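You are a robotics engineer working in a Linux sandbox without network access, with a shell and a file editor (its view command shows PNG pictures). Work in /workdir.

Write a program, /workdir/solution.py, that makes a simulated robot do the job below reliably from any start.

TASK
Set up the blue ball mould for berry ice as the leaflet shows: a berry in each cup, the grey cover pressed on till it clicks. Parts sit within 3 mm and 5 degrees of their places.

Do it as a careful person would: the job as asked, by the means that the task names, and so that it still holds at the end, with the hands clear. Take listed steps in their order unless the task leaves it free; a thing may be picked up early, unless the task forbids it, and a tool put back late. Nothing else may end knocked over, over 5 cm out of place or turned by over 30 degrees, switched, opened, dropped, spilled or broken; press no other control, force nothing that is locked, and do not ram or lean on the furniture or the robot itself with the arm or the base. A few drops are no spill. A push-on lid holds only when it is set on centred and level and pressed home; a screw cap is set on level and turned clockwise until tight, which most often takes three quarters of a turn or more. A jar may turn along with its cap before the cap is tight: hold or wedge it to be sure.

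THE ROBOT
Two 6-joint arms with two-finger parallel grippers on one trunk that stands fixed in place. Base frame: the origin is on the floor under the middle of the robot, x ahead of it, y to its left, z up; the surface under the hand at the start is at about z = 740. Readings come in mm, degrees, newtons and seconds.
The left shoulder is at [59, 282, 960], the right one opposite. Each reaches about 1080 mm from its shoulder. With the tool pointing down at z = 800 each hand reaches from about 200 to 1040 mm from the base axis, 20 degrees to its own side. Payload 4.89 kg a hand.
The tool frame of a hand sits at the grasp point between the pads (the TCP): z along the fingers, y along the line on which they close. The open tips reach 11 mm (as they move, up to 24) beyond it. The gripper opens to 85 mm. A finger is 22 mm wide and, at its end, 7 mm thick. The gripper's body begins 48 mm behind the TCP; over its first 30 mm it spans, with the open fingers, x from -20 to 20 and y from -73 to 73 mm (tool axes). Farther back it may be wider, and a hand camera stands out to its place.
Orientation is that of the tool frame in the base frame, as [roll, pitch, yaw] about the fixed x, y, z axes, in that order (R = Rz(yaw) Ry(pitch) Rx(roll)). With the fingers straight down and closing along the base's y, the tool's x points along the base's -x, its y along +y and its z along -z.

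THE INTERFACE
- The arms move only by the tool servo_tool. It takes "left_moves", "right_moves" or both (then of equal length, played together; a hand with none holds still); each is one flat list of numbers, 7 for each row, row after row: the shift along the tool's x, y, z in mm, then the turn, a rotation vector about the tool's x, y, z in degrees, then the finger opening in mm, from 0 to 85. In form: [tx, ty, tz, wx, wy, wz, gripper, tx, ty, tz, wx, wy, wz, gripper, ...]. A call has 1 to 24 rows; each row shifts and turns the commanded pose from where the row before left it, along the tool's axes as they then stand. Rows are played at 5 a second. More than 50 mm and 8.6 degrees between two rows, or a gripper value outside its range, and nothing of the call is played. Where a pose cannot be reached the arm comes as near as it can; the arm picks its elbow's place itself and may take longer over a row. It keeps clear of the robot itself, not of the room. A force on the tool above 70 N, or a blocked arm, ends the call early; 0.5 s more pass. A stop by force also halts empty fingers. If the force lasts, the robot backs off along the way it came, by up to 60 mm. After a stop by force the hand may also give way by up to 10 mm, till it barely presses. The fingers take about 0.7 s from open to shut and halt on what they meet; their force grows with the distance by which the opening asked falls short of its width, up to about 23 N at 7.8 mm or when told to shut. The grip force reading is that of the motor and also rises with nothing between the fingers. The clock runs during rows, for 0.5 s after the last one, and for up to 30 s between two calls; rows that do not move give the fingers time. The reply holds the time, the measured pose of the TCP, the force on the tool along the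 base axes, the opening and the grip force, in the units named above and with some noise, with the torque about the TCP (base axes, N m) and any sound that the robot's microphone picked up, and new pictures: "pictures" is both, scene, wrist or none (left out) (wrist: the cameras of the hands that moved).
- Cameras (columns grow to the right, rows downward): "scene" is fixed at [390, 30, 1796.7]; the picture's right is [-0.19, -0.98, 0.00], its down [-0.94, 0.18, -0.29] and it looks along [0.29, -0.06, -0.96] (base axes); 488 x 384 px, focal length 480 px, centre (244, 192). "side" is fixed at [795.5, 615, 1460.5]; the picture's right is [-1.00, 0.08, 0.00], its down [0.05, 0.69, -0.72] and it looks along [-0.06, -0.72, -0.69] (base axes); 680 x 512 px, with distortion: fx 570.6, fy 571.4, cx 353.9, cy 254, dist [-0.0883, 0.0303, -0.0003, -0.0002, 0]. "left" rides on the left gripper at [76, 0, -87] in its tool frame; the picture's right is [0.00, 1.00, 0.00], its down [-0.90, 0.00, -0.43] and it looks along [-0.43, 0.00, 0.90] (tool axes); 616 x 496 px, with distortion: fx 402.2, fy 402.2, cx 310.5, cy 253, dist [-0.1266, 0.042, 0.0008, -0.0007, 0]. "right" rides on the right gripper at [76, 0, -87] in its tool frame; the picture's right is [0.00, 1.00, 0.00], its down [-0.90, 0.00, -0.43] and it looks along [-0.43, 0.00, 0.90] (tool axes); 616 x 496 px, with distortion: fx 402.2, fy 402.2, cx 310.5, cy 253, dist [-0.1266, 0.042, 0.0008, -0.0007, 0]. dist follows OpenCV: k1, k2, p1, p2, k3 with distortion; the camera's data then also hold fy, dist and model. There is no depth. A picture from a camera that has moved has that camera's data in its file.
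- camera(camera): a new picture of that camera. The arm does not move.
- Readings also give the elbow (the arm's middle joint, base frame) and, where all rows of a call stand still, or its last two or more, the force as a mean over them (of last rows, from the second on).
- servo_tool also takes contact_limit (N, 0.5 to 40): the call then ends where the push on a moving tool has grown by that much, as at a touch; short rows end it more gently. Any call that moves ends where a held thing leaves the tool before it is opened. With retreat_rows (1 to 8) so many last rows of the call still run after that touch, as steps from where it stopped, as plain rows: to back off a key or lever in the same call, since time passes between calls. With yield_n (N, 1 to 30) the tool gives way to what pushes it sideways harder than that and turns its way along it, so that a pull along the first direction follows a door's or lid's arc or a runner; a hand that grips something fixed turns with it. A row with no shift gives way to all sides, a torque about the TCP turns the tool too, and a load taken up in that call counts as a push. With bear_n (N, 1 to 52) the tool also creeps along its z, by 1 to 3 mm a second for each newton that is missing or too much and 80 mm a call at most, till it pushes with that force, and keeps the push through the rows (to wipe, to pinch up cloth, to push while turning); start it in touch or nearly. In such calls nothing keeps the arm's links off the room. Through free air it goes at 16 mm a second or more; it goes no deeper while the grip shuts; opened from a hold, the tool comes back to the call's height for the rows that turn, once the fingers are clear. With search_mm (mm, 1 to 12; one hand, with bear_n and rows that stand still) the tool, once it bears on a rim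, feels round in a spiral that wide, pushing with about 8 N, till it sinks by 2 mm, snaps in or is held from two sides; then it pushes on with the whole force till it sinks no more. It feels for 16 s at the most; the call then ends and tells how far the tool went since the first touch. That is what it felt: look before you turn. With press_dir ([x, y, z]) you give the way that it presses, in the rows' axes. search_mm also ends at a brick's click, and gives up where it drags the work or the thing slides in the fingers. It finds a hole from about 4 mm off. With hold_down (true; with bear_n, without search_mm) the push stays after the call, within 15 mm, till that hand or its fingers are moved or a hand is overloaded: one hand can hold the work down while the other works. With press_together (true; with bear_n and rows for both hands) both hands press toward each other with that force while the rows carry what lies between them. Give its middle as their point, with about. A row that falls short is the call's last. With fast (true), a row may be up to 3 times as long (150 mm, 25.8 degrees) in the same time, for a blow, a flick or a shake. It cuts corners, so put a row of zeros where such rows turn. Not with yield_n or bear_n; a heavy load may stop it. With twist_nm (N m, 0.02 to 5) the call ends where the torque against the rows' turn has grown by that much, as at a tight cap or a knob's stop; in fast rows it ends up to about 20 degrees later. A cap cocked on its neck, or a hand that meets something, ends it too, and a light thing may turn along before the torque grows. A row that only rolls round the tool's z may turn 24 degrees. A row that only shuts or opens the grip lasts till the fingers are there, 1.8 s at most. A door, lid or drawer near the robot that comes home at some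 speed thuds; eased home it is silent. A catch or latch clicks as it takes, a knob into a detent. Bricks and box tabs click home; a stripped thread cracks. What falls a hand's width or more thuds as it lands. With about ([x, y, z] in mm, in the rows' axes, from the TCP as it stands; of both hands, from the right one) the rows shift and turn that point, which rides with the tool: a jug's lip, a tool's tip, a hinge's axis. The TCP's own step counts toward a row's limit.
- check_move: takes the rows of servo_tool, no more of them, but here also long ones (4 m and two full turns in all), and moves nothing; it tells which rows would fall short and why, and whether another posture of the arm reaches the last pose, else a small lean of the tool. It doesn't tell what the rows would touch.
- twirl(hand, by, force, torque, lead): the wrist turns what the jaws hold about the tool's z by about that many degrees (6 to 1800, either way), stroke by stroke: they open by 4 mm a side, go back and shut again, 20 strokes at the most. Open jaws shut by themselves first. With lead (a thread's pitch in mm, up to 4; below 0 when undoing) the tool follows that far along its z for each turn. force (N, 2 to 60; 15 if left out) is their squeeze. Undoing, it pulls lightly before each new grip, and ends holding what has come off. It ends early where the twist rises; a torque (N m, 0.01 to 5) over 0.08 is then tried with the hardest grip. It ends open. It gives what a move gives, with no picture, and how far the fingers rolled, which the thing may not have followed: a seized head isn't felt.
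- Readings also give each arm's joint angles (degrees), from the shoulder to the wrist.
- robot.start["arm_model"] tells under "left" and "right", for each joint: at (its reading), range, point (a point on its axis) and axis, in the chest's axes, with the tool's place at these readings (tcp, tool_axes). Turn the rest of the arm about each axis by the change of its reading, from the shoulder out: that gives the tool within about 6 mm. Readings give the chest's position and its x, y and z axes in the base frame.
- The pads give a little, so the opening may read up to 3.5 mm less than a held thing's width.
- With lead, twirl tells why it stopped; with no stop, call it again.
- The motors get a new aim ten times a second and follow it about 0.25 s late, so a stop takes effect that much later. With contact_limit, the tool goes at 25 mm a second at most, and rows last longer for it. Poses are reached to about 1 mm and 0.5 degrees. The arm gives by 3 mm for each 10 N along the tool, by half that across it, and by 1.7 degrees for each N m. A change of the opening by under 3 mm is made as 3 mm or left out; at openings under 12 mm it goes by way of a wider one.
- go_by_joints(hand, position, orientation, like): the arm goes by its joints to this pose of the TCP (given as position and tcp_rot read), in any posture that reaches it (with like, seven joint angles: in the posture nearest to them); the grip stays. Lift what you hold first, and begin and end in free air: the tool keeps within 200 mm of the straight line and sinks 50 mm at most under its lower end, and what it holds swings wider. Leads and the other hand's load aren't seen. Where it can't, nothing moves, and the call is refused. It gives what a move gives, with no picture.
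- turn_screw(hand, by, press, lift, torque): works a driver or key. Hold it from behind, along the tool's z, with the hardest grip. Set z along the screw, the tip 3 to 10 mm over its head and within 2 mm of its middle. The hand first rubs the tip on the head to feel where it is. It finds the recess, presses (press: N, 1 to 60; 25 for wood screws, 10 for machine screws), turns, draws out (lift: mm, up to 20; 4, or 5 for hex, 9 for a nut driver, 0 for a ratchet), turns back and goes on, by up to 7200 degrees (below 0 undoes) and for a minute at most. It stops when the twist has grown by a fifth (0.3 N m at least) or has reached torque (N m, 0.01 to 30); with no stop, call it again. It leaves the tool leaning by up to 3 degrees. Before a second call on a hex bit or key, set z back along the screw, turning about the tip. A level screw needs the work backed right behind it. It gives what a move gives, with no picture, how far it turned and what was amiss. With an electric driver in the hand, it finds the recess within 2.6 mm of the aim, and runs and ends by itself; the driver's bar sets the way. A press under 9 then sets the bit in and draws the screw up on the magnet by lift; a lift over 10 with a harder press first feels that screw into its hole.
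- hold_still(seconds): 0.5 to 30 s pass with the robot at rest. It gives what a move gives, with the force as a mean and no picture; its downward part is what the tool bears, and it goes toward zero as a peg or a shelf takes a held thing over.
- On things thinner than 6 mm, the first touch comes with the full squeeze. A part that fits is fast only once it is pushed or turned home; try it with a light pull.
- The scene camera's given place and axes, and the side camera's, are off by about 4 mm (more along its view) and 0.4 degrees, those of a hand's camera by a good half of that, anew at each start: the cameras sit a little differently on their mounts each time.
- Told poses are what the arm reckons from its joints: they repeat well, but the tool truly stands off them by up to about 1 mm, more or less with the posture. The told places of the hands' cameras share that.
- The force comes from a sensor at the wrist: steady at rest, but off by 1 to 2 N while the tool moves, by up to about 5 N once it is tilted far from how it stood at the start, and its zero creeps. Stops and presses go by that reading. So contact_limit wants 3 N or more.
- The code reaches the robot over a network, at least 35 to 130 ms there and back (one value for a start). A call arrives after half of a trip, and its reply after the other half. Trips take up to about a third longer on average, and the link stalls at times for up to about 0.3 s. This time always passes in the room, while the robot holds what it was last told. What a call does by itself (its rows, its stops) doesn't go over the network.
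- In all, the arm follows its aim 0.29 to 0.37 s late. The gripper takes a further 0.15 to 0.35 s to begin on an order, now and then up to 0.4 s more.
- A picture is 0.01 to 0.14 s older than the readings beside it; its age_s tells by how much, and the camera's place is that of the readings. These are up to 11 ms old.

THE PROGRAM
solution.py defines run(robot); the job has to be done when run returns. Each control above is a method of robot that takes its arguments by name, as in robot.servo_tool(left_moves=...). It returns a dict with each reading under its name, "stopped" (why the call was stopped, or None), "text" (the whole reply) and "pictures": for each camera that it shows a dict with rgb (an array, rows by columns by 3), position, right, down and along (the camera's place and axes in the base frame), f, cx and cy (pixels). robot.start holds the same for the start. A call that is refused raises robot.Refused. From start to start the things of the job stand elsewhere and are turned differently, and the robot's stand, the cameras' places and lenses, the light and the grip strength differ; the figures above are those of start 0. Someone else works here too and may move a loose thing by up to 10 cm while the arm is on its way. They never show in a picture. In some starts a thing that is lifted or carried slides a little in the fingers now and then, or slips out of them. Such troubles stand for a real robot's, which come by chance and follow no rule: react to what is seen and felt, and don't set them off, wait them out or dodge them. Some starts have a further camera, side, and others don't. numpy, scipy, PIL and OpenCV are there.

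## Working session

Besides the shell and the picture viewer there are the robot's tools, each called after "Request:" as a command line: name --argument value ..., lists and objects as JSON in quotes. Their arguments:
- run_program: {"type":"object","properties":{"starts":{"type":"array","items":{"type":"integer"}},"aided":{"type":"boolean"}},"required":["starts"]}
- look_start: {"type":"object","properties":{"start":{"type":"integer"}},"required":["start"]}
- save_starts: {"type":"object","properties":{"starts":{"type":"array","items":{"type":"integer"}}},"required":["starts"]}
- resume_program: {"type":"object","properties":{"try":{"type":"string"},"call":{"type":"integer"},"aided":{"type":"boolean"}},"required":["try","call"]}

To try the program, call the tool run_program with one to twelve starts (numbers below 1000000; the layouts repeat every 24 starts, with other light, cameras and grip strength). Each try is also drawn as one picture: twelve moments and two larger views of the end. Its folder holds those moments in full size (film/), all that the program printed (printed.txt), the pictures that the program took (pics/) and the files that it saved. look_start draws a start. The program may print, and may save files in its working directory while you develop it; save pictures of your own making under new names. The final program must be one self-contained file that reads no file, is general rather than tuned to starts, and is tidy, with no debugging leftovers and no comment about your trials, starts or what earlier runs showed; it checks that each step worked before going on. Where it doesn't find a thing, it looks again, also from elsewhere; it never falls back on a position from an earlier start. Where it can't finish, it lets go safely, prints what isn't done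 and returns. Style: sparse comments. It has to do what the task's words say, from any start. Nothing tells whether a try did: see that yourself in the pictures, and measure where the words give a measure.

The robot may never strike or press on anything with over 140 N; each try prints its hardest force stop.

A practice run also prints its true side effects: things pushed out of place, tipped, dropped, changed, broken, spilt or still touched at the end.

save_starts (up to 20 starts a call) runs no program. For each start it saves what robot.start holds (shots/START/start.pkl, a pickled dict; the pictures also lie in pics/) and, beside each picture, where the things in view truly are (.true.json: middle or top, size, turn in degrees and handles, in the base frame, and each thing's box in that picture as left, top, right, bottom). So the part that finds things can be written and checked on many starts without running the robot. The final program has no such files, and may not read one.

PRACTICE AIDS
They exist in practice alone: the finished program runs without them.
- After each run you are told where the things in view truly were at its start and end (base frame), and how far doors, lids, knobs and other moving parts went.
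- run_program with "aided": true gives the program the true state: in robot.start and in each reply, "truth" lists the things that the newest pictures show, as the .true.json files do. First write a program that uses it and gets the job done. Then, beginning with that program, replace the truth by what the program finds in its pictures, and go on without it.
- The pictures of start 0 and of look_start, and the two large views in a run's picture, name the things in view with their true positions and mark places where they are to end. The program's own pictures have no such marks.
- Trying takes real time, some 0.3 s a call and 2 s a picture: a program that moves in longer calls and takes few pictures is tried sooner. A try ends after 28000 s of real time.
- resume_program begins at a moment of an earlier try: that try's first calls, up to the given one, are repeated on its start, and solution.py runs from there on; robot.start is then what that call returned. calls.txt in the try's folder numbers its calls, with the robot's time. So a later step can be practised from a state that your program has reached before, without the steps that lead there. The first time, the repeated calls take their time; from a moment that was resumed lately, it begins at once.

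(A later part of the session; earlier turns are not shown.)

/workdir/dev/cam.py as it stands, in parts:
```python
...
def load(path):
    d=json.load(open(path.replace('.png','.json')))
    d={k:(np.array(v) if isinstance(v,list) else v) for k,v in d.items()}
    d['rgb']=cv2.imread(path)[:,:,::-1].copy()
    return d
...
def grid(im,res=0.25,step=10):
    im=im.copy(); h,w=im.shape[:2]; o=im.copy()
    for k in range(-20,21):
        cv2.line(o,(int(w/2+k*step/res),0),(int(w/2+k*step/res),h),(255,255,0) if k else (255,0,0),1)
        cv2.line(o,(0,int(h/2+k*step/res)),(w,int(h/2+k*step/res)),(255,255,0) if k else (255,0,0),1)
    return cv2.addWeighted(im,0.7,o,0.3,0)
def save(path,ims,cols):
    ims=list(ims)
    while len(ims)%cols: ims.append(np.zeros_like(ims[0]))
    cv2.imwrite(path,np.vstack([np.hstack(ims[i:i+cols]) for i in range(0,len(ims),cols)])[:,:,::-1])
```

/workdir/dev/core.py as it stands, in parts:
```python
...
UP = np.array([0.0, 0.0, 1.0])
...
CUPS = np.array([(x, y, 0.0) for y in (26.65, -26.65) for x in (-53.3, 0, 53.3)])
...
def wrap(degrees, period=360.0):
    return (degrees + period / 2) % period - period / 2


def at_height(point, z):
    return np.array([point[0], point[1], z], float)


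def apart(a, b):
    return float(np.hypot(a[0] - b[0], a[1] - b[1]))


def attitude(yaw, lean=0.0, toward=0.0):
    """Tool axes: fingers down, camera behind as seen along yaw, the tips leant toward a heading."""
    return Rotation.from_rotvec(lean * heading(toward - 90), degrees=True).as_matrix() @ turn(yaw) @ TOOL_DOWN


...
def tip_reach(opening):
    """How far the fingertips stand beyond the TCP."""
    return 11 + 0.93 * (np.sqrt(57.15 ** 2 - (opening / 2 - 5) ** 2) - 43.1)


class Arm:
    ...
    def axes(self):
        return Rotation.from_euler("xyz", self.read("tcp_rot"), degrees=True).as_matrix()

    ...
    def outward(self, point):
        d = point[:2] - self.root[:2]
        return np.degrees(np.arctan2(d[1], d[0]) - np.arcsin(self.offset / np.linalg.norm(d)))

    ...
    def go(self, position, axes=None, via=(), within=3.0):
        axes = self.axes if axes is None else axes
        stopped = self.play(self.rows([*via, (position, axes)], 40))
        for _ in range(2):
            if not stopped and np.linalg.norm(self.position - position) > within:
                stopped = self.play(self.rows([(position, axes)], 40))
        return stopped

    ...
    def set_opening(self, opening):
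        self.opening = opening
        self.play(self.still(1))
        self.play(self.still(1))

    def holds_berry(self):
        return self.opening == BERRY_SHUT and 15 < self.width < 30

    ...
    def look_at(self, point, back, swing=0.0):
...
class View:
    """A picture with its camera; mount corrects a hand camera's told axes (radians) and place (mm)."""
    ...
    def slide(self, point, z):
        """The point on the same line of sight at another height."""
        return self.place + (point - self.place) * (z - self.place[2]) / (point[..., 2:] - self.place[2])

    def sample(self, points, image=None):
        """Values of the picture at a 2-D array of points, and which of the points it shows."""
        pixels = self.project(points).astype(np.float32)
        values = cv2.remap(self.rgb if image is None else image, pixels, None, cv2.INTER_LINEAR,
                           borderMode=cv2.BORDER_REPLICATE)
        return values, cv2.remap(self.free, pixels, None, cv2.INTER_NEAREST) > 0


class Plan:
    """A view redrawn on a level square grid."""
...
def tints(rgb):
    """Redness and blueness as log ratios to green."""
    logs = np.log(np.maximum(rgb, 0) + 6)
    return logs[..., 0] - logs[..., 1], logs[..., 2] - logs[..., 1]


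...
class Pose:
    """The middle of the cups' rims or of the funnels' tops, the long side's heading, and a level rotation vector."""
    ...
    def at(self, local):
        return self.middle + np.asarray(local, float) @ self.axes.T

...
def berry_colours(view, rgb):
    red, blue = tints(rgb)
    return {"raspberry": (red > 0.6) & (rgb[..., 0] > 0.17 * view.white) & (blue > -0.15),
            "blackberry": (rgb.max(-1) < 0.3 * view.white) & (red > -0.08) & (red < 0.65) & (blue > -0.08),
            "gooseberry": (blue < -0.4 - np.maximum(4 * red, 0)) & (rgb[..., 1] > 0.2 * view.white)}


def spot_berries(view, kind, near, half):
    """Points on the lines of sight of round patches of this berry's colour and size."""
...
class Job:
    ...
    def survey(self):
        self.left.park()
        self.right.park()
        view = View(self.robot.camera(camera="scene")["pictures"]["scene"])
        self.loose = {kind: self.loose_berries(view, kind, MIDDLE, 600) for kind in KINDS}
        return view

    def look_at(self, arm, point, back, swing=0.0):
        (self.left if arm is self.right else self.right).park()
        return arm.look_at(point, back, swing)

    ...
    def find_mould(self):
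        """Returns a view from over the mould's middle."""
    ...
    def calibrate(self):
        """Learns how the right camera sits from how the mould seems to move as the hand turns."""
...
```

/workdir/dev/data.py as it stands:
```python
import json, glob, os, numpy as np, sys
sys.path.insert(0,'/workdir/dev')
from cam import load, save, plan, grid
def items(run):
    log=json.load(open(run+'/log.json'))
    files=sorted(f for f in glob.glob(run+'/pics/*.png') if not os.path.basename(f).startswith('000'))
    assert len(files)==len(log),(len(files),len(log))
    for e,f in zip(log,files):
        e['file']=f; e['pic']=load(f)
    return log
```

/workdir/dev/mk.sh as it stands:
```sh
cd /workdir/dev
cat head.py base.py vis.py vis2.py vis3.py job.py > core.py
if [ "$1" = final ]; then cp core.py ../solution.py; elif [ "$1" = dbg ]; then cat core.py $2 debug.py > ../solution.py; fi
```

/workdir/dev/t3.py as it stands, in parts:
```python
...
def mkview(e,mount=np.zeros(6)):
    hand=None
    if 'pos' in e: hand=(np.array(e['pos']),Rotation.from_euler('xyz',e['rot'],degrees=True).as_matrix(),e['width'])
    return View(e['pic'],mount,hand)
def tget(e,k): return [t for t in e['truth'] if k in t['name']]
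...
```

```bash
cd /workdir && cat dev/x4.py dev/debug.py; cat dev/t3.py dev/t11.py | head -80; ls runs
```

```text
def run(robot):
    import pickle
    job = Job(robot); job.calibrate(); job.find_mould(); a = job.right
    rng = np.random.default_rng(4); D = []
    def truth(name, near):
        T = [t for t in a.reply['truth'] if name in t['name']]
        return min(T, key=lambda t: apart(t['centre'], near)) if T else None
    out = open('res.txt', 'w')
    def offset(kind, cup):
        c = job.mould.at(CUPS[cup]); t2 = truth(kind, c); mt = truth('mould', c); M = Pose(at_height(mt['centre'], 765), mt['yaw'])
        return at_height(np.array(t2['centre']) - M.at(CUPS[cup_distances(M, np.array(t2['centre'])).argmin()]), 0)
    def measure(kind, cup):
        v = job.find_mould(); o = offset(kind, cup)
        D.append((v.picture, a.mount, (a.position, a.axes, a.width), job.mould.middle, job.mould.yaw, cup, kind, o, truth(kind, job.mould.at(CUPS[cup])))); return o
    def tips(c, z, axes): return at_height(c, z) - tip_reach(a.opening) * axes[:, 2]
    def pose(c, yaw):
        o = a.outward(c); yaw = o + wrap(yaw - o, 180); return attitude(yaw, a.lean_for(c, yaw, o, (15, 60)), o)
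    def drag(cup, off, move, gap, press):
        c = job.mould.at(CUPS[cup]) + off; ax = pose(c, np.degrees(np.arctan2(move[1], move[0])) + 90); a.opening = gap
        a.go(tips(c, 772, ax), ax, via=[(tips(c, 800, ax), ax)], within=0.5); a.feel(tips(c, 756, ax)); z = a.position[2] - 24
        a.play(a.rows([(a.position - press * UP, ax), (a.position - press * UP + move, ax)], 2)); f = a.read('ft_force'); p = a.position
        m0 = truth('mould', c)['centre']
        a.go(a.position + 25 * UP, within=9)
        return f"z {z:.1f} F {f} w {a.width:.0f} hand {apart(p, c + move):.1f} m {m0[:2]}"
    job.survey()
    try:
      for kind, cup, n in (('blackberry', 1, 12), ('blackberry', 4, 9), ('raspberry', 0, 3), ('gooseberry', 2, 3)):
        p = job.loose[kind].pop(int(np.argmin([apart(q, a.root) for q in job.loose[kind]]))); a.look_at(p, 80)
        t = truth(kind, p); b = np.array(t['centre']); ax = pose(b, t['yaw']); a.opening = 36
        if apart(b, a.root) > 930: continue
        a.go(b - 50 * ax[:, 2], ax, within=1); a.feel(b - 20.8 * ax[:, 2]); a.set_opening(12); a.go(at_height(b, 815)); w = a.width
        c = job.mould.at(CUPS[cup]); a.go(tips(c, 780, ax), via=[(tips(c, 795, ax), ax)], within=0.5); a.feel(tips(c, 756.5 + 1.2 * (w + 2 - 22), ax))
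        a.set_opening(w + 2); a.go(a.position + 8 * UP, within=9); a.set_opening(w + 7); a.go(a.position + 30 * UP, within=9)
        o = measure(kind, cup); print(kind[:4], 'placed w', w, o[:2], file=out)
        for rep in range(n):
            gap, press = ((12, 2), (12, 3.5), (15, 2))[rep % 3]
            want = heading(rng.uniform(0, 360)) * rng.uniform(3, 6) * (np.linalg.norm(o) < 2)
            s = drag(cup, o, want - o, gap, press); o1 = measure(kind, cup)
            print(f" g{gap} p{press} move {apart(want, o):.1f} along {(o1 - o) @ (want - o) / apart(want, o):.1f} err {apart(o1, want):.1f} {s}", file=out, flush=True); o = o1
    finally:
        pickle.dump(D, open('cups.pkl', 'wb'))


import functools, time as _time, traceback
np.set_printoptions(precision=1, suppress=True, linewidth=200)
_LOG = []
_T = {}
_N = [0, 0.0]
def _fmt(v):
    if isinstance(v, Pose): return f"P({np.round(v.middle,1)},{v.yaw:.1f},{np.round(v.tilt,1)})"
    if isinstance(v, View): return f"V{v.n}"
    if isinstance(v, Arm): return v.side
    if isinstance(v, np.ndarray):
        if v.shape == (3, 3):
            y, l = split_attitude(v); return f"A({y:.0f},{np.linalg.norm(l):.0f})"
        return str(np.round(v, 1)) if v.size < 10 else '#'
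    if isinstance(v, (list, tuple)): return '[' + ','.join(_fmt(x) for x in v) + ']'
    if isinstance(v, (float, np.floating)): return f"{v:.2f}"
    if isinstance(v, Job): return ''
    return str(v)
def _log(s): _LOG.append(f"{_N[0]:3d} {_N[1]:6.1f} {s}")
def _wrap(owner, name, args=True):
    f = owner[name] if isinstance(owner, dict) else getattr(owner, name)
    @functools.wraps(f)
    def g(*a, **k):
        r = f(*a, **k)
        _log(f"{name}({','.join(_fmt(x) for x in a) if args else ''}) -> {_fmt(r)}")
        return r
    if isinstance(owner, dict): owner[name] = g
    else: setattr(owner, name, g)
_vi = View.__init__
def _vinit(self, *a, **k): _vi(self, *a, **k); self.n = _N[0]
View.__init__ = _vinit
for _n in ('see_mould', 'cup_contents', 'ground_under', 'free_spot', 'plan_grasp', 'fit_cover', 'spot_cover', 'spot_mould'): _wrap(globals(), _n)
_wrap(globals(), 'solve_mount', False)
for _n in ('loose_berries', 'pick', 'press_cover', 'cover_is_seated'): _wrap(Job, _n)
_wrap(Arm, 'feel')
class _Robot:
    def __init__(self, r):
        self.r, self.start, self.Refused = r, r.start, r.Refused
        self.note(r.start)
    def note(self, reply):
        _N[1] = reply.get('t', 0)
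        for t in reply.get('truth') or []:
            old = _T.setdefault(t['name'], [])
            if not any(np.linalg.norm(np.subtract(t['centre'], o)) < 2.5 for o in old):
                old.append(t['centre']); _log(f"  TRUTH {t['name']} {t['centre']} yaw {t['yaw']} tilt {t['tilt']}")
    def camera(self, **k):
        r = self.r.camera(**k); _N[0] += 1; self.note(r); return r
    def servo_tool(self, **k):
        r = self.r.servo_tool(**k); _N[0] += 1; self.note(r)
        s = 'left' if 'left_moves' in k else 'right'
        m = k[s + '_moves']
        _log(f"    . {s[0]} n{len(m)//7} g{m[-1]:.0f} {np.array(r[s+'_position'])} w{r[s+'_grip_width']:.1f} gf{r[s+'_gripper_force']:.0f} F{np.array(r[s+'_ft_force'])}"
             + (' pic' if r.get('pictures') else '') + (f" HEARD {r['heard']}" if r.get('heard') else '') + (f" STOP {r['stopped'][:110]}" if r['stopped'] else ''))
        return r
_run = run
def run(robot):
    try:
        _run(_Robot(robot))
    except Exception:
        print(traceback.format_exc()[-900:])
    finally:
        open('log.txt', 'w').write('\n'.join(_LOG) + '\n')
        print('calls', _N[0], 't', _N[1], 'events', [l.split()[0] + ':' + l[l.index('STOP' if 'STOP' in l else 'HEARD'):][:70] for l in _LOG if 'HEARD' in l or ('STOP' in l and 'changed by as much' not in l)][:8])
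from data import *
from core import *
import time
np.set_printoptions(precision=2,suppress=True,linewidth=200)
def mkview(e,mount=np.zeros(6)):
    hand=None
    if 'pos' in e: hand=(np.array(e['pos']),Rotation.from_euler('xyz',e['rot'],degrees=True).as_matrix(),e['width'])
    return View(e['pic'],mount,hand)
def tget(e,k): return [t for t in e['truth'] if k in t['name']]
if __name__=='__main__':
  mounts={}
  for s in (2,3,6,8,16,22):
    L=items(f'runs/008_start{s}'); m=tget(L[0],'mould')[0]
    t=time.time(); p=spot_mould(mkview(L[0]),[800,-150],480); print(s,m['centre'],m['yaw'],'scene',p.middle,wrap(p.yaw-m['yaw'],180),time.time()-t)
    vs,ms=[],[]
    es=[e for e in L if e['tag'].startswith('mould')]
    for e in es:
        v=mkview(e); q=spot_mould(v,p.middle,220); f=fit_mould(v,q,20)
        f.yaw=p.yaw+wrap(f.yaw-p.yaw,180)
        if 0: print('   ',q.middle[:2]-m['centre'][:2],wrap(q.yaw-m['yaw'],180),f.middle-at_height(m['centre'],765),round(wrap(f.yaw-m['yaw'],180),2))
        vs.append(v); ms.append(v.slide(f.at(CUPS),765))
    mount,err=solve_mount(vs,ms,CUPS,765); print('  mount',np.degrees(mount[:3]),mount[3:],err); mounts[s]=list(mount)
    for e in es:
        v=mkview(e,mount); f=fit_mould(v,f,20); pts,cup=rim_points(v,f,2)
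        print('   ->',f.middle-at_height(m['centre'],765),round(wrap(f.yaw-m['yaw'],180),2),'r',np.median(np.linalg.norm(pts-f.at(CUPS[cup]),axis=1)),len(pts))
  json.dump(mounts,open('dev/mounts.json','w'))
  ims=[]
  for e in [L[3],L[-1]]:
    v=mkview(e); im=e['pic']['rgb'].copy(); im[v.free==0,0]=150; ims.append(im)
  save('v/a.png',ims,2)
from t3 import *
import glob
def pv(f,width,mount=np.zeros(6)):
    p=load(f); M=np.array([p['right'],p['down'],p['along']]).T@np.linalg.inv(np.array([[0,1,0],[-.903,0,-.43],[-.43,0,.903]]).T)
    u,_,v=np.linalg.svd(M); M=u@v
    return View(p,mount,(p['position']-M@[76,0,-87],M,width))
if __name__=='__main__':
  g=None
  for n,w in ((46,28),(47,28),(11,21),(29,22),(38,22),(42,22),(54,53),(56,75),(57,75),(72,85)):
    v=pv(f'runs/006_start1/pics/{n:03d}_right.png',w)
    if g is None: g=spot_mould(v,v.place,300); g=see_mould(v,g,20)
    m=see_mould(v,g,20); r=spot_mould(v,g.middle,200)
    print(n,m and (m.middle-g.middle,round(m.yaw-g.yaw,1)),r and (r.middle-g.middle,round(r.yaw-g.yaw)),round(outline_match(v,g),2),[str(c)[:4] for c in cup_contents(v,g)])
003_start1
004_start1
005_start1
006_start1
007_start1
008_start16
008_start2
008_start22
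008_start3
008_start6
008_start8
009_start1
010_start1
011_start1
012_start1
013_start1
014_start1
014_start8
015_start1
015_start6
```

View /workdir/start0/pics/000_scene.png

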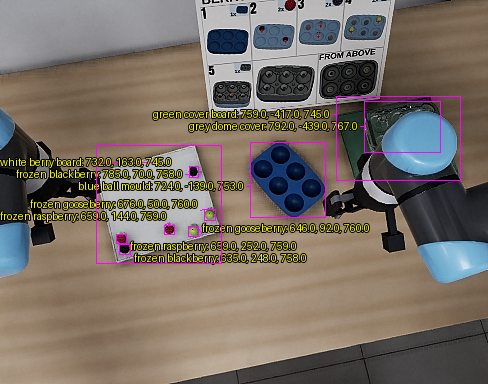

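```bash
cd /workdir && ls start0 start0/pics runs/009_start1 | head -40; cat runs/015_start1/res.txt | cut -c1-150; grep TRUTH runs/009_start1/log.txt | tail -22
```

```text
runs/009_start1:
calls.txt
film
film.png
log.txt
pics
printed.txt
solution.py

start0:
pics

start0/pics:
000_left.json
000_left.png
000_right.json
000_right.png
000_scene.json
000_scene.png
000_side.json
000_side.png
blac placed w 24.5 [-3.5  2.2]
 g12 p2 move 4.2 along 3.1 err 1.3 z 763.3 F [-0.7  1.1  1.8] w 12 hand 0.4 m [852.0, -236.0]
 g12 p3.5 move 4.1 along 0.0 err 4.1 z 762.4 F [-4.8  1.1  7.5] w 12 hand 2.1 m [852.0, -236.0]
 g15 p2 move 4.7 along 7.6 err 3.5 z 759.3 F [1.4 0.6 3.6] w 15 hand 0.6 m [852.0, -236.0]
 g12 p2 move 7.5 along 0.0 err 7.5 z 761.8 F [-2.1 -0.5  7.1] w 12 hand 0.4 m [852.0, -236.0]
 g12 p3.5 move 7.5 along 1.4 err 6.2 z 761.9 F [-2.5 -1.   7.6] w 10 hand 1.1 m [852.0, -236.0]
 g15 p2 move 6.2 along 0.0 err 6.2 z 761.0 F [-2.9 -1.1  3.9] w 15 hand 1.2 m [852.0, -236.0]
 g12 p2 move 6.2 along 0.5 err 5.8 z 762.4 F [-1.2 -1.2  3.5] w 12 hand 1.2 m [852.0, -236.0]
 g12 p3.5 move 5.8 along 1.0 err 4.9 z 761.9 F [-3.   0.1  5.3] w 12 hand 0.4 m [852.0, -236.0]
 g15 p2 move 4.9 along 0.0 err 4.9 z 760.4 F [-2.4 -1.1  3.6] w 15 hand 0.3 m [852.0, -236.0]
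 g12 p2 move 4.9 along 0.4 err 4.6 z 761.7 F [-2.3 -0.9  3.5] w 12 hand 0.9 m [852.0, -236.0]
 g12 p3.5 move 4.6 along 0.0 err 4.6 z 762.0 F [-4.1  0.9  6.6] w 12 hand 1.5 m [852.0, -236.0]
 g15 p2 move 4.6 along 0.0 err 4.6 z 761.4 F [-2.1 -0.7  2.4] w 15 hand 0.3 m [852.0, -236.0]
blac placed w 24.1 [-1.5  2.8]
 g12 p2 move 3.2 along 0.9 err 2.3 z 761.3 F [-1.2  1.7  3.7] w 12 hand 0.7 m [851.0, -236.0]
 g12 p3.5 move 2.3 along -0.6 err 3.1 z 761.7 F [-0.2  1.4  4.8] w 12 hand 0.7 m [851.0, -236.0]
 g15 p2 move 3.1 along 0.0 err 3.1 z 761.1 F [-0.2 -0.2  2.6] w 14 hand 0.7 m [851.0, -236.0]
 g12 p2 move 3.1 along 0.0 err 3.1 z 761.6 F [-2.6  0.3  3.2] w 12 hand 0.1 m [851.0, -236.0]
 g12 p3.5 move 3.1 along -0.8 err 3.9 z 762.2 F [-0.3  0.   4.7] w 12 hand 0.8 m [851.0, -236.0]
 g15 p2 move 3.9 along 0.9 err 3.1 z 761.7 F [-1.9  0.2  2.7] w 15 hand 0.1 m [851.0, -236.0]
 g12 p2 move 3.1 along -0.8 err 3.9 z 761.7 F [-2.2  0.5  2.4] w 12 hand 0.3 m [851.0, -236.0]
 g12 p3.5 move 3.9 along -0.4 err 4.6 z 763.5 F [ 0.3 -0.1  3.6] w 12 hand 0.9 m [851.0, -236.0]
 g15 p2 move 4.6 along 1.0 err 3.6 z 761.2 F [-3.   0.7  4.9] w 15 hand 0.4 m [851.0, -236.0]
rasp placed w 20.3 [0.1 0.2]
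 g12 p2 move 4.2 along 4.5 err 0.5 z 762.7 F [-0.6 -1.3  3.7] w 12 hand 0.8 m [851.0, -236.0]
 g12 p3.5 move 4.7 along 3.1 err 2.4 z 762.8 F [0.7 1.9 5.1] w 12 hand 1.3 m [851.0, -236.0]
 g15 p2 move 2.4 along 0.9 err 1.5 z 761.2 F [-0.4  1.1  2.4] w 16 hand 0.6 m [851.0, -236.0]
goos placed w 21.7 [0.9 1.4]
 g12 p2 move 4.7 along 3.1 err 1.7 z 764.5 F [-0.4 -0.1  8.1] w 12 hand 0.6 m [850.0, -236.0]
 g12 p3.5 move 2.5 along 2.0 err 1.0 z 765.1 F [ 0.9 -1.7  4.9] w 12 hand 1.0 m [850.0, -236.0]
 g15 p2 move 4.1 along 2.8 err 1.3 z 762.7 F [-1.1  1.8  3.2] w 15 hand 0.8 m [850.0, -236.0]
 69  117.1   TRUTH frozen raspberry [893.0, -191.0, 755.0] yaw -66.0 tilt 0
 82  136.4   TRUTH frozen blackberry [732.0, 75.0, 791.0] yaw -119.0 tilt 100
 83  138.7   TRUTH frozen blackberry [825.0, -227.0, 792.0] yaw -132.0 tilt 102
 86  142.7   TRUTH frozen blackberry [827.0, -226.0, 768.0] yaw -132.0 tilt 102
 87  144.1   TRUTH frozen blackberry [829.0, -225.0, 753.0] yaw -131.0 tilt 99
100  164.0   TRUTH frozen blackberry [815.0, 115.0, 789.0] yaw -71.0 tilt 99
101  166.7   TRUTH frozen blackberry [876.0, -242.0, 793.0] yaw -96.0 tilt 100
105  171.4   TRUTH frozen blackberry [877.0, -241.0, 769.0] yaw -95.0 tilt 100
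106  173.2   TRUTH frozen blackberry [876.0, -249.0, 753.0] yaw -79.0 tilt 99
119  192.0   TRUTH frozen gooseberry [779.0, 48.0, 792.0] yaw -99.0 tilt 0
120  194.0   TRUTH frozen gooseberry [842.0, -176.0, 794.0] yaw -115.0 tilt 0
124  199.1   TRUTH frozen gooseberry [841.0, -175.0, 770.0] yaw -115.0 tilt 0
125  200.4   TRUTH frozen gooseberry [841.0, -175.0, 756.0] yaw -113.0 tilt 0
138  220.8   TRUTH frozen gooseberry [897.0, 31.0, 792.0] yaw 34.0 tilt 0
139  223.3   TRUTH frozen gooseberry [861.0, -292.0, 793.0] yaw 13.0 tilt 0
142  227.2   TRUTH frozen gooseberry [861.0, -292.0, 771.0] yaw 13.0 tilt 0
143  228.5   TRUTH frozen gooseberry [861.0, -292.0, 756.0] yaw 11.0 tilt 0
161  264.4   TRUTH grey dome cover [831.0, -537.0, 768.0] yaw -91.0 tilt 0
162  265.3   TRUTH grey dome cover [820.0, -525.0, 767.0] yaw -91.0 tilt 0
174  289.9   TRUTH grey dome cover [850.0, -234.0, 803.0] yaw 74.0 tilt 0
176  293.5   TRUTH grey dome cover [852.0, -234.0, 791.0] yaw 74.0 tilt 2
179  297.0   TRUTH grey dome cover [852.0, -235.0, 782.0] yaw 74.0 tilt 0
```

View /workdir/runs/009_start1/film.png

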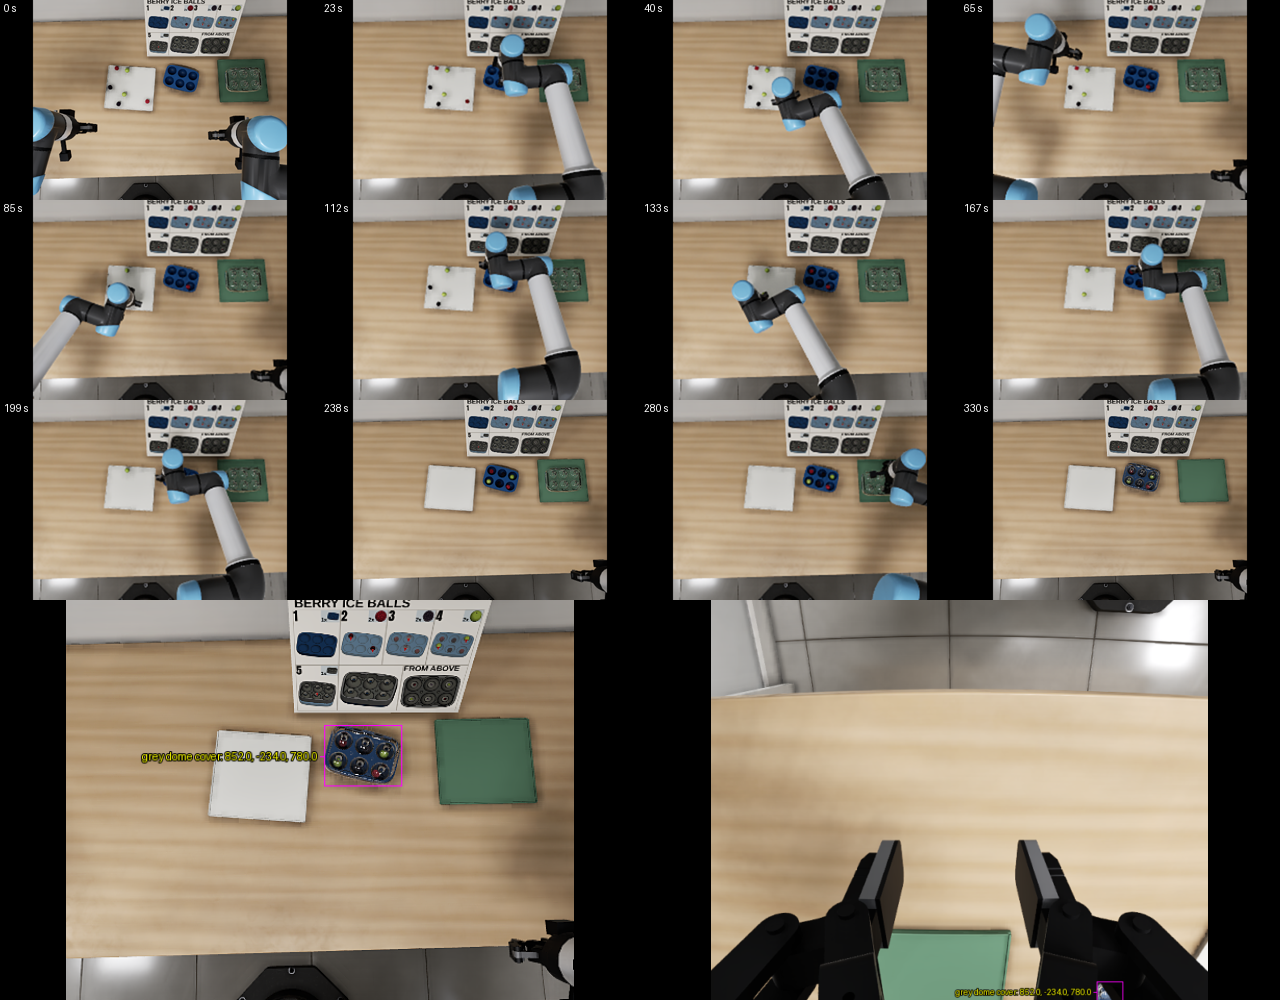

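```bash
cd /workdir && grep -h "TRUTH frozen blackberry" runs/01[0-5]_start*/log.txt | awk '{z=$8; gsub("]","",z); print z, $NF}' | sort | uniq -c | sort -k2,2n -k3,3n | awk '$2<760' | head -50; cat shots/1/pics/000_scene.true.json | head -c 1500
```

```text
      1 750.0 82
      1 750.0 99
      1 752.0 142
     15 753.0 99
      1 754.0 80
      2 754.0 82
      1 754.0 87
      1 754.0 89
      1 754.0 92
      1 754.0 121
      1 757.0 99
      1 757.0 100
      1 758.0 82
     19 758.0 99
      2 758.0 100
{"time_s": 0.0, "things": [{"name": "blue ball mould", "centre": [852.0, -236.0, 753.0], "size": [169.0, 118.0, 25.0], "yaw": -107.0, "tilt": 0, "foot_top_z": [740.0, 765.0], "box": [250, 125, 319, 177]}, {"name": "frozen raspberry", "centre": [742.0, -66.0, 759.0], "size": [22.0, 21.0, 22.0], "yaw": -76.0, "tilt": 0, "foot_top_z": [748.0, 770.0], "box": [215, 190, 224, 199]}, {"name": "frozen raspberry", "centre": [915.0, 84.0, 759.0], "size": [22.0, 21.0, 22.0], "yaw": -47.0, "tilt": 0, "foot_top_z": [748.0, 770.0], "box": [157, 127, 165, 135]}, {"name": "frozen blackberry", "centre": [818.0, 116.0, 758.0], "size": [21.0, 20.0, 24.0], "yaw": -71.0, "tilt": 99, "foot_top_z": [746.0, 769.0], "box": [144, 163, 153, 172]}, {"name": "frozen blackberry", "centre": [733.0, 74.0, 758.0], "size": [21.0, 20.0, 24.0], "yaw": -120.0, "tilt": 99, "foot_top_z": [746.0, 769.0], "box": [160, 195, 169, 204]}, {"name": "frozen gooseberry", "centre": [902.0, 32.0, 760.0], "size": [23.0, 22.0, 24.0], "yaw": 34.0, "tilt": 0, "foot_top_z": [748.0, 772.0], "box": [177, 131, 185, 140]}, {"name": "frozen gooseberry", "centre": [780.0, 47.0, 760.0], "size": [23.0, 22.0, 24.0], "yaw": -99.0, "tilt": 0, "foot_top_z": [748.0, 772.0], "box": [171, 177, 180, 186]}, {"name": "grey dome cover",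 "centre": [839.0, -545.0, 767.0], "size": [174.0, 122.0, 39.0], "yaw": -91.0, "tilt": 0, "foot_top_z": [748.0, 787.0], "box": [369, 128, 442, 177]}, {"name": "white berry board", "centre": [815.0, 18.0, 745.0], "siz
```

```bash
cd /workdir && cat dev/data.py; cat > dev/t13.py <<'E'
from t3 import *
import pickle
ims=[]
for r in ('014_start1','014_start8','015_start1','015_start6'):
    D=pickle.load(open(f'runs/{r}/cups.pkl','rb'))
    print(r,len(D),[d[6][0] for d in D].count('b'))
    k=0
    for pic,mount,hand,mid,yaw,cup,kind,off,t in D:
        if kind!='blackberry': continue
        k+=1
        if k%3!=1 or k>12: continue
        v=View(pic,mount,hand); M=Pose(mid,yaw)
        p=Plan(v,at_height(M.at(CUPS[cup]),753),24,0.25)
        im=np.clip((p.rgb/255)**0.6*255,0,255).astype(np.uint8).copy()
        c=(np.array(off[:2])+24)/0.25
        cv2.drawMarker(im,tuple(int(x) for x in c),(0,255,0),0,10)
        ims.append(im)
save('v/a.png',ims,6)
E
python dev/t13.py
```

```text
import json, glob, os, numpy as np, sys
sys.path.insert(0,'/workdir/dev')
from cam import load, save, plan, grid
def items(run):
    log=json.load(open(run+'/log.json'))
    files=sorted(f for f in glob.glob(run+'/pics/*.png') if not os.path.basename(f).startswith('000'))
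    assert len(files)==len(log),(len(files),len(log))
    for e,f in zip(log,files):
        e['file']=f; e['pic']=load(f)
    return log
014_start1 44 30
014_start8 29 15
015_start1 31 23
015_start6 21 13
```

View /workdir/v/a.png

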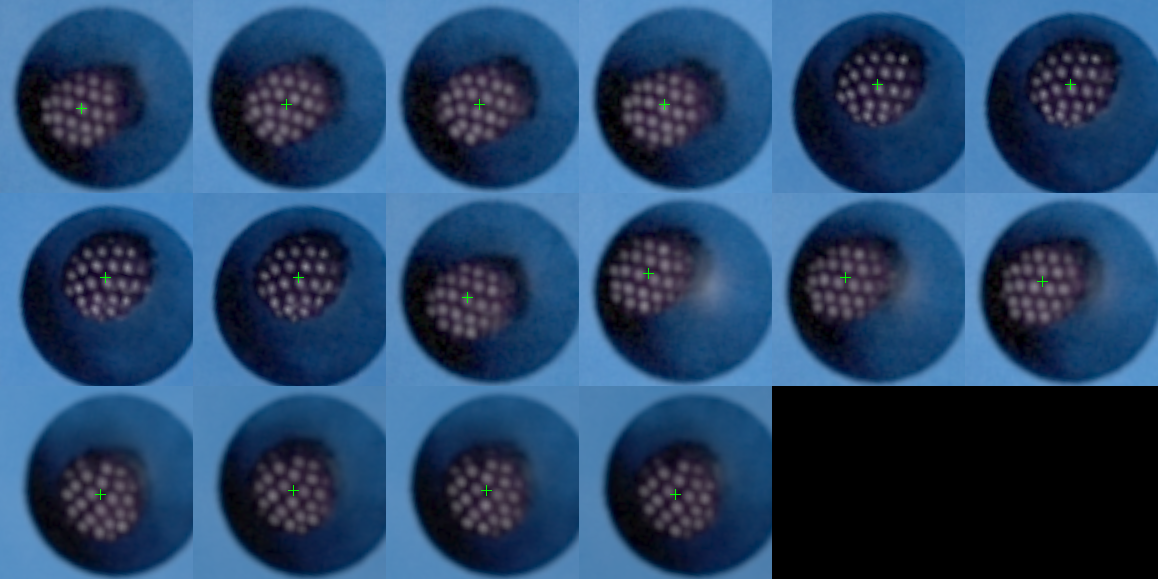

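```bash
cd /workdir && cat > dev/t14.py <<'E'
from t3 import *
import pickle
def centre(w,p,r=13):
    mid=(p.points*w[...,None]).sum((0,1))/w.sum()
    for _ in range(4):
        ww=w*(np.linalg.norm(p.points-mid,axis=-1)<r); mid=(p.points*ww[...,None]).sum((0,1))/ww.sum()
    return mid,ww.sum()*p.cell**2
for r in ('014_start1','014_start8','015_start1','015_start6'):
    D=pickle.load(open(f'runs/{r}/cups.pkl','rb')); E={}
    for pic,mount,hand,mid,yaw,cup,kind,off,t in D:
        if t['centre'][2]>757 or np.linalg.norm(off)>10: continue
        v=View(pic,mount,hand); M=Pose(mid,yaw); c=at_height(M.at(CUPS[cup]),t['centre'][2])
        p=Plan(v,c,22,0.5); rgb=cv2.GaussianBlur(p.rgb,None,1/p.cell); red,blue=tints(rgb)
        inside=np.linalg.norm(v.slide(p.points,765)-M.at(CUPS[cup]),axis=-1)<22
        W={}
        if kind=='blackberry':
            lv=np.percentile(red[inside],88); bg=np.percentile(red[inside],30)
            for th in (0.05,0.1,0.15): W[f'red{th}']=red>th
            for f in (0.3,0.5): W[f'half{f}']=red>f*lv
            W['mid']=red>bg+0.75*(lv-bg)
            d=rgb[...,0]-rgb[...,1]; W['lin']=np.clip(d/np.percentile(d[inside],88),0,0.6)/0.6
            d=red-blue; lv=np.percentile(d[inside],88); W['rb']=d>lv-0.2
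            d=rgb[...,0]; lv=np.percentile(d[inside],88)
            g=np.log(p.rgb.sum(-1)+30); hf=np.abs(cv2.GaussianBlur(g,None,0.8)-cv2.GaussianBlur(g,None,3)); hf=cv2.GaussianBlur(hf*(np.linalg.norm(v.slide(p.points,765)-M.at(CUPS[cup]),axis=-1)<19),None,3)
            W['tex']=hf>0.5*np.percentile(hf[inside],92)
        else: W['mask']=berry_colours(v,rgb)[kind]
        for k,w in W.items():
            m,a=centre(w*inside*1.0,p); E.setdefault(kind[:4]+k,[]).append([*(m-c-off)[:2],a])
    print(r)
    for k,e in E.items():
        e=np.array(e); print(f'  {k:12s} n{len(e)} mean {e.mean(0)} sd {e.std(0)}')
E
python dev/t14.py
```

```text
014_start1
  blacred0.05  n30 mean [ -0.79   0.73 337.22] sd [ 0.4   0.56 21.56]
  blacred0.1   n30 mean [  0.06   0.7  274.87] sd [ 0.72  0.63 39.87]
  blacred0.15  n30 mean [  1.08   0.6  175.68] sd [ 0.85  1.09 58.78]
  blachalf0.3  n30 mean [ -0.86   0.72 343.24] sd [ 0.4   0.55 15.71]
  blachalf0.5  n30 mean [ -0.53   0.68 315.35] sd [ 0.45  0.58 15.84]
  blacmid      n30 mean [ -1.99   1.2  443.91] sd [ 0.99  0.6  12.25]
  blaclin      n30 mean [ -0.31   0.6  310.12] sd [0.37 0.52 9.26]
  blacrb       n30 mean [ -2.44   1.25 357.07] sd [ 0.79  0.58 15.94]
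  blactex      n30 mean [ -1.54   0.33 408.94] sd [ 0.42  0.58 14.05]
  raspmask     n7 mean [ -0.23   0.62 413.57] sd [0.42 0.19 5.15]
  goosmask     n7 mean [ -0.51   0.31 417.86] sd [0.31 0.25 3.52]
014_start8
  blacred0.05  n15 mean [  0.25   0.77 239.7 ] sd [0.26 0.17 8.19]
  blacred0.1   n15 mean [  0.71   1.53 164.52] sd [0.28 0.2  7.57]
  blacred0.15  n15 mean [ 0.39  2.1  77.48] sd [0.49 0.34 9.96]
  blachalf0.3  n15 mean [  0.12   0.42 267.43] sd [0.23 0.18 6.56]
  blachalf0.5  n15 mean [  0.21   0.66 247.2 ] sd [0.26 0.16 7.37]
  blacmid      n15 mean [ -0.13  -0.09 361.07] sd [0.19 0.15 3.44]
  blaclin      n15 mean [  0.13   0.64 257.76] sd [0.19 0.16 5.27]
  blacrb       n15 mean [ -0.12   0.09 290.18] sd [0.14 0.18 2.94]
  blactex      n15 mean [  0.23  -0.74 386.53] sd [0.16 0.18 7.15]
  raspmask     n7 mean [ -0.77   1.01 389.93] sd [0.26 0.36 5.81]
  goosmask     n7 mean [ -0.19   0.65 444.18] sd [0.51 0.34 2.93]
015_start1
  blacred0.05  n23 mean [ -0.56   0.69 332.99] sd [ 0.54  0.34 20.35]
  blacred0.1   n23 mean [  0.38   0.74 269.1 ] sd [ 0.77  0.38 35.83]
  blacred0.15  n23 mean [  1.48   0.85 171.64] sd [ 0.92  0.81 57.85]
  blachalf0.3  n23 mean [ -0.62   0.69 339.28] sd [ 0.51  0.32 14.84]
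  blachalf0.5  n23 mean [ -0.26   0.68 310.66] sd [ 0.56  0.34 13.32]
  blacmid      n23 mean [ -1.24   0.96 435.22] sd [ 1.    0.37 12.02]
  blaclin      n23 mean [ -0.15   0.62 307.99] sd [0.47 0.25 8.7 ]
  blacrb       n23 mean [ -1.95   1.29 351.29] sd [ 0.85  0.38 14.53]
  blactex      n23 mean [ -1.39   0.12 399.48] sd [ 0.46  0.45 17.33]
  raspmask     n4 mean [ -0.32   0.07 416.62] sd [0.38 0.24 5.39]
  goosmask     n4 mean [ -1.14  -0.01 409.31] sd [0.18 0.34 6.76]
015_start6
  blacred0.05  n13 mean [ -0.26   0.86 331.79] sd [0.31 0.38 6.99]
  blacred0.1   n13 mean [  0.46   0.57 276.58] sd [ 0.38  0.41 10.93]
  blacred0.15  n13 mean [  1.51   0.37 192.15] sd [ 0.38  0.59 12.19]
  blachalf0.3  n13 mean [ -0.3    0.88 335.35] sd [0.31 0.39 6.3 ]
  blachalf0.5  n13 mean [  0.06   0.76 306.17] sd [0.33 0.4  7.37]
  blacmid      n13 mean [ -1.62   1.49 455.48] sd [0.37 0.36 5.83]
  blaclin      n13 mean [  0.16   0.85 305.23] sd [0.34 0.35 4.51]
  blacrb       n13 mean [ -1.84   1.9  354.87] sd [0.44 0.37 9.55]
  blactex      n13 mean [ -0.72   0.42 368.27] sd [ 0.42  0.51 11.68]
  raspmask     n4 mean [  0.14   0.94 424.5 ] sd [0.27 0.37 8.67]
  goosmask     n4 mean [  0.27   0.33 451.5 ] sd [0.38 0.27 8.8 ]
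```

```bash
cd /workdir && cat > dev/t15.py <<'E'
from t3 import *
mounts=json.load(open('dev/mounts.json'))
def long_axis(view, point, ims):
    sight=(point-view.place)/np.linalg.norm(point-view.place)
    first=np.cross(sight,UP+[0.01,0,0]); first/=np.linalg.norm(first); frame=np.array([first,np.cross(sight,first)])
    steps=np.arange(-15,15.1,0.3); grid=np.stack(np.meshgrid(steps,steps),-1)
    rgb,seen=view.sample(point+grid@frame)
    rgb=cv2.GaussianBlur(rgb,None,2)
    mask=(rgb.max(-1)<0.3*view.white)&(np.linalg.norm(grid,axis=-1)<15)
    mask=berry_colours(view,rgb)['blackberry']&(np.linalg.norm(grid,axis=-1)<15)
    n,lab=cv2.connectedComponents(mask.astype(np.uint8)); 
    cs=cv2.findContours(mask.astype(np.uint8),cv2.RETR_EXTERNAL,cv2.CHAIN_APPROX_NONE)[0]; c=max(cs,key=cv2.contourArea); m=np.zeros(mask.shape,np.uint8); cv2.fillPoly(m,[c],1); mask=m>0
    val,vec=np.linalg.eigh(np.cov(grid[mask].T))
    d=vec[:,1]@frame; d=d-sight*d[2]/sight[2]
    im=np.clip((rgb/255)**0.6*255,0,255).astype(np.uint8).copy(); cv2.drawContours(im,[c],-1,(0,255,0),1); ims.append(cv2.resize(im,None,fx=1.5,fy=1.5))
    return np.degrees(np.arctan2(d[1],d[0])),4*np.sqrt(val),point+grid[mask].mean(0)@frame
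ims=[]
for s in (2,3,6,8,16,22):
    for e in items(f'runs/008_start{s}'):
        if 'pos' not in e: continue
        v=mkview(e,np.array(mounts[str(s)]) if 'right' in e['file'] else np.zeros(6))
        for t in tget(e,'blackberry'):
            c=np.array(t['centre']); dist=np.linalg.norm(c-v.place)
            if dist>240: continue
            S=[p for p in spot_berries(v,'blackberry',c,60) if apart(v.slide(p,c[2]),c)<8]
            if not S: continue
            p=v.slide(S[0],c[2]); y,sz,m=long_axis(v,p,ims)
            print(s,e['file'][-13:-4],round(dist),'yaw err',round(wrap(y-t['yaw']-90,180)),sz,'c',(p-c)[:2],(v.slide(m,c[2])-c)[:2],t['tilt'])
save('v/a.png',ims[:24],8)
E
python dev/t15.py
```

```text
2 018_right 229 yaw err 23 [19.83 25.36] c [0.86 0.2 ] [-0.04  1.4 ] 99
2 034_right 176 yaw err -5 [19.2  21.64] c [0.53 0.48] [0.08 0.51] 99
2 040_right 177 yaw err 0 [20.15 22.64] c [0.57 0.16] [0.26 0.29] 99
3 028_right 185 yaw err -30 [18.95 21.73] c [-0.58 -0.49] [-1.01 -0.57] 99
3 034_right 185 yaw err -1 [19.75 22.34] c [-0.38 -0.62] [-0.72 -0.6 ] 99
6 034_right 184 yaw err 7 [18.86 21.61] c [ 0.01 -0.65] [-0.17 -0.61] 99
6 /042_left 193 yaw err 9 [19.93 21.41] c [ 0.47 -1.51] [ 0.45 -1.29] 142
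6 /044_left 193 yaw err 22 [18.46 21.81] c [0.5  1.88] [0.38 1.79] 142
6 /047_left 193 yaw err 17 [19.39 21.5 ] c [1.73 0.13] [1.53 0.22] 142
8 028_right 180 yaw err 3 [19.45 22.39] c [-0.3  -1.55] [-0.56 -1.46] 99
8 /036_left 192 yaw err -6 [20.58 24.09] c [-3.09 -3.  ] [-3.15 -2.83] 82
8 /038_left 192 yaw err -2 [19.22 23.46] c [2.73 1.15] [2.47 0.93] 82
8 /041_left 192 yaw err -3 [19.39 23.26] c [ 1.44 -2.18] [ 1.16 -2.17] 82
16 028_right 217 yaw err -39 [20.14 22.22] c [ 0.29 -1.18] [-0.25 -1.35] 99
16 034_right 182 yaw err -3 [19.03 22.07] c [ 1.   -0.76] [ 0.65 -0.73] 99
16 /042_left 192 yaw err 1 [17.93 20.79] c [-1.52 -3.39] [-1.69 -3.16] 99
16 /045_left 192 yaw err 7 [18.08 20.04] c [ 4.2  -0.48] [ 3.9  -0.62] 99
16 /047_left 192 yaw err 5 [17.93 20.88] c [ 2.68 -3.75] [ 2.3  -3.65] 99
22 034_right 186 yaw err 2 [19.17 22.21] c [ 2.06 -2.14] [ 1.53 -2.27] 99
22 /042_left 193 yaw err 3 [18.66 21.08] c [-1.71 -0.48] [-2.07 -0.09] 99
22 /045_left 193 yaw err 7 [18.73 21.54] c [-0.03 -1.07] [-0.35 -1.24] 99
22 /047_left 193 yaw err 1 [18.5  21.36] c [-0.79 -1.4 ] [-1.33 -1.26] 99
```

View /workdir/v/a.png

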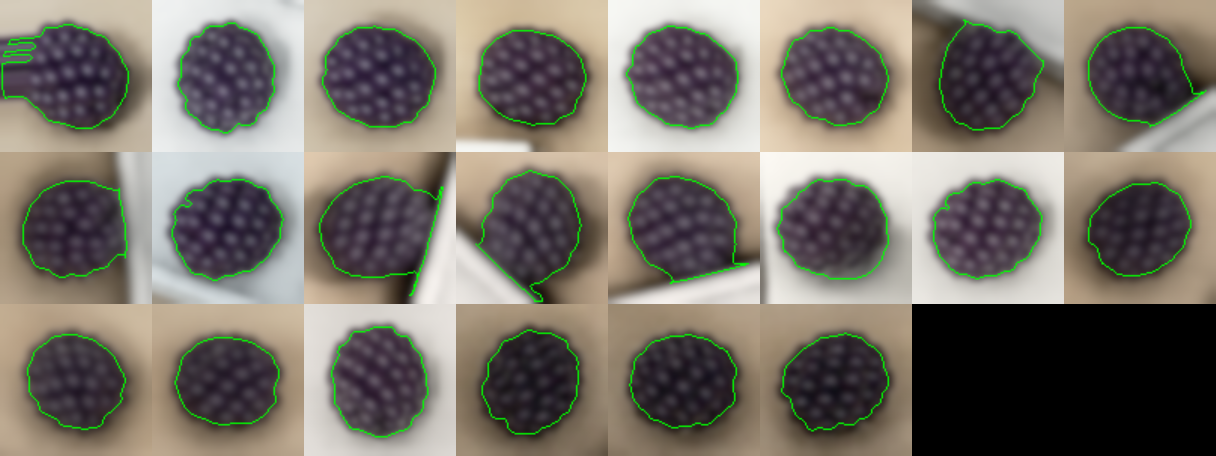

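```bash
cd /workdir && cat > dev/x5.py <<'E'


def long_axis(view, point):
    sight = (point - view.place) / np.linalg.norm(point - view.place)
    first = np.cross(sight, UP + [0.01, 0, 0]); first /= np.linalg.norm(first); frame = np.array([first, np.cross(sight, first)])
    steps = np.arange(-15, 15.1, 0.3); grid = np.stack(np.meshgrid(steps, steps), -1)
    rgb = cv2.GaussianBlur(view.sample(point + grid @ frame)[0], None, 2)
    mask = berry_colours(view, rgb)['blackberry'] & (np.linalg.norm(grid, axis=-1) < 15)
    c = max(cv2.findContours(mask.astype(np.uint8), cv2.RETR_EXTERNAL, cv2.CHAIN_APPROX_NONE)[0], key=cv2.contourArea)
    mask = cv2.fillPoly(np.zeros(mask.shape, np.uint8), [c], 1) > 0
    val, vec = np.linalg.eigh(np.cov(grid[mask].T))
    d = vec[:, 1] @ frame; d = d - sight * d[2] / sight[2]
    return np.degrees(np.arctan2(d[1], d[0])), point + grid[mask].mean(0) @ frame


def run(robot):
    job = Job(robot); job.calibrate(); job.find_mould(); a = job.right
    rng = np.random.default_rng(4); out = open('res.txt', 'w')
    def truth(near):
        T = [t for t in a.reply['truth'] if 'blackberry' in t['name']]
        return min(T, key=lambda t: apart(t['centre'], near)) if T else None
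    def tips(c, z, axes, o): return at_height(c, z) - tip_reach(o) * axes[:, 2]
    job.survey()
    p = job.loose['blackberry'].pop(int(np.argmin([apart(q, a.root) for q in job.loose['blackberry']])))
    spot = np.array([600., -200, 750]); z = 758; 
    def see(p, z):
        v = a.look_at(at_height(p, z), 80); s = spot_berries(v, 'blackberry', p, 80)[0]; y, m = long_axis(v, v.slide(s, z)); return y, v.slide(m, z)
    a.look_at(p, 80); z = truth(p)['centre'][2]
    y, b = see(p, z)
    configs = [('L', 1, 9), ('N', 1, 5), ('L', 3, 11), ('N', 0, 4), ('N', 3, 7)]
    for rep in range(41):
        grip, depth, drop = configs[rep % len(configs)] if rep else ('L', 4, 2)
        t0 = truth(b); o = a.outward(b); yaw = o + wrap(y + (90 if grip == 'L' else 0) - o, 180); ax = attitude(yaw); w0 = 24.5 if grip == 'L' else 21
        a.opening = 34; P = tips(b, z - depth, ax, w0)
        a.go(P + 25 * UP, ax, within=1); a.go(P, ax, within=0.4); e = a.position - P; a.set_opening(12); w = a.width; P1 = a.position
        a.go(P + (60 if not rep else 12) * UP, within=9)
        if not a.holds_berry(): print(grip, depth, drop, 'MISS', w, file=out, flush=True); y, b = see(b, z); continue
        w1 = a.width; o = a.outward(spot); ax2 = attitude(o + rng.uniform(-60, 60))
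        z = 750; Q = tips(spot, z - depth + drop, ax2, w0)
        a.go(Q + (50 if not rep else 10) * UP, ax2, within=1); a.go(Q, ax2, within=0.4); Q1 = a.position
        a.set_opening(w1 + 2); a.go(a.position + 8 * UP, within=9); a.set_opening(w1 + 7); a.go(a.position + 30 * UP, within=9)
        y, b = see(spot, z); t = truth(b); d = (b - Q1) @ ax2
        print(f"{grip} {depth} {drop} w {w:.1f} {w1:.1f} e {e} yawerr {wrap(yaw - t0['yaw'], 90):.0f} tilt {t0['tilt']}>{t['tilt']} x {d[0]:.1f} y {d[1]:.1f} r {np.hypot(*d[:2]):.1f}", file=out, flush=True)
E
sh dev/mk.sh dbg x5.py
```

```text
(no output)
```

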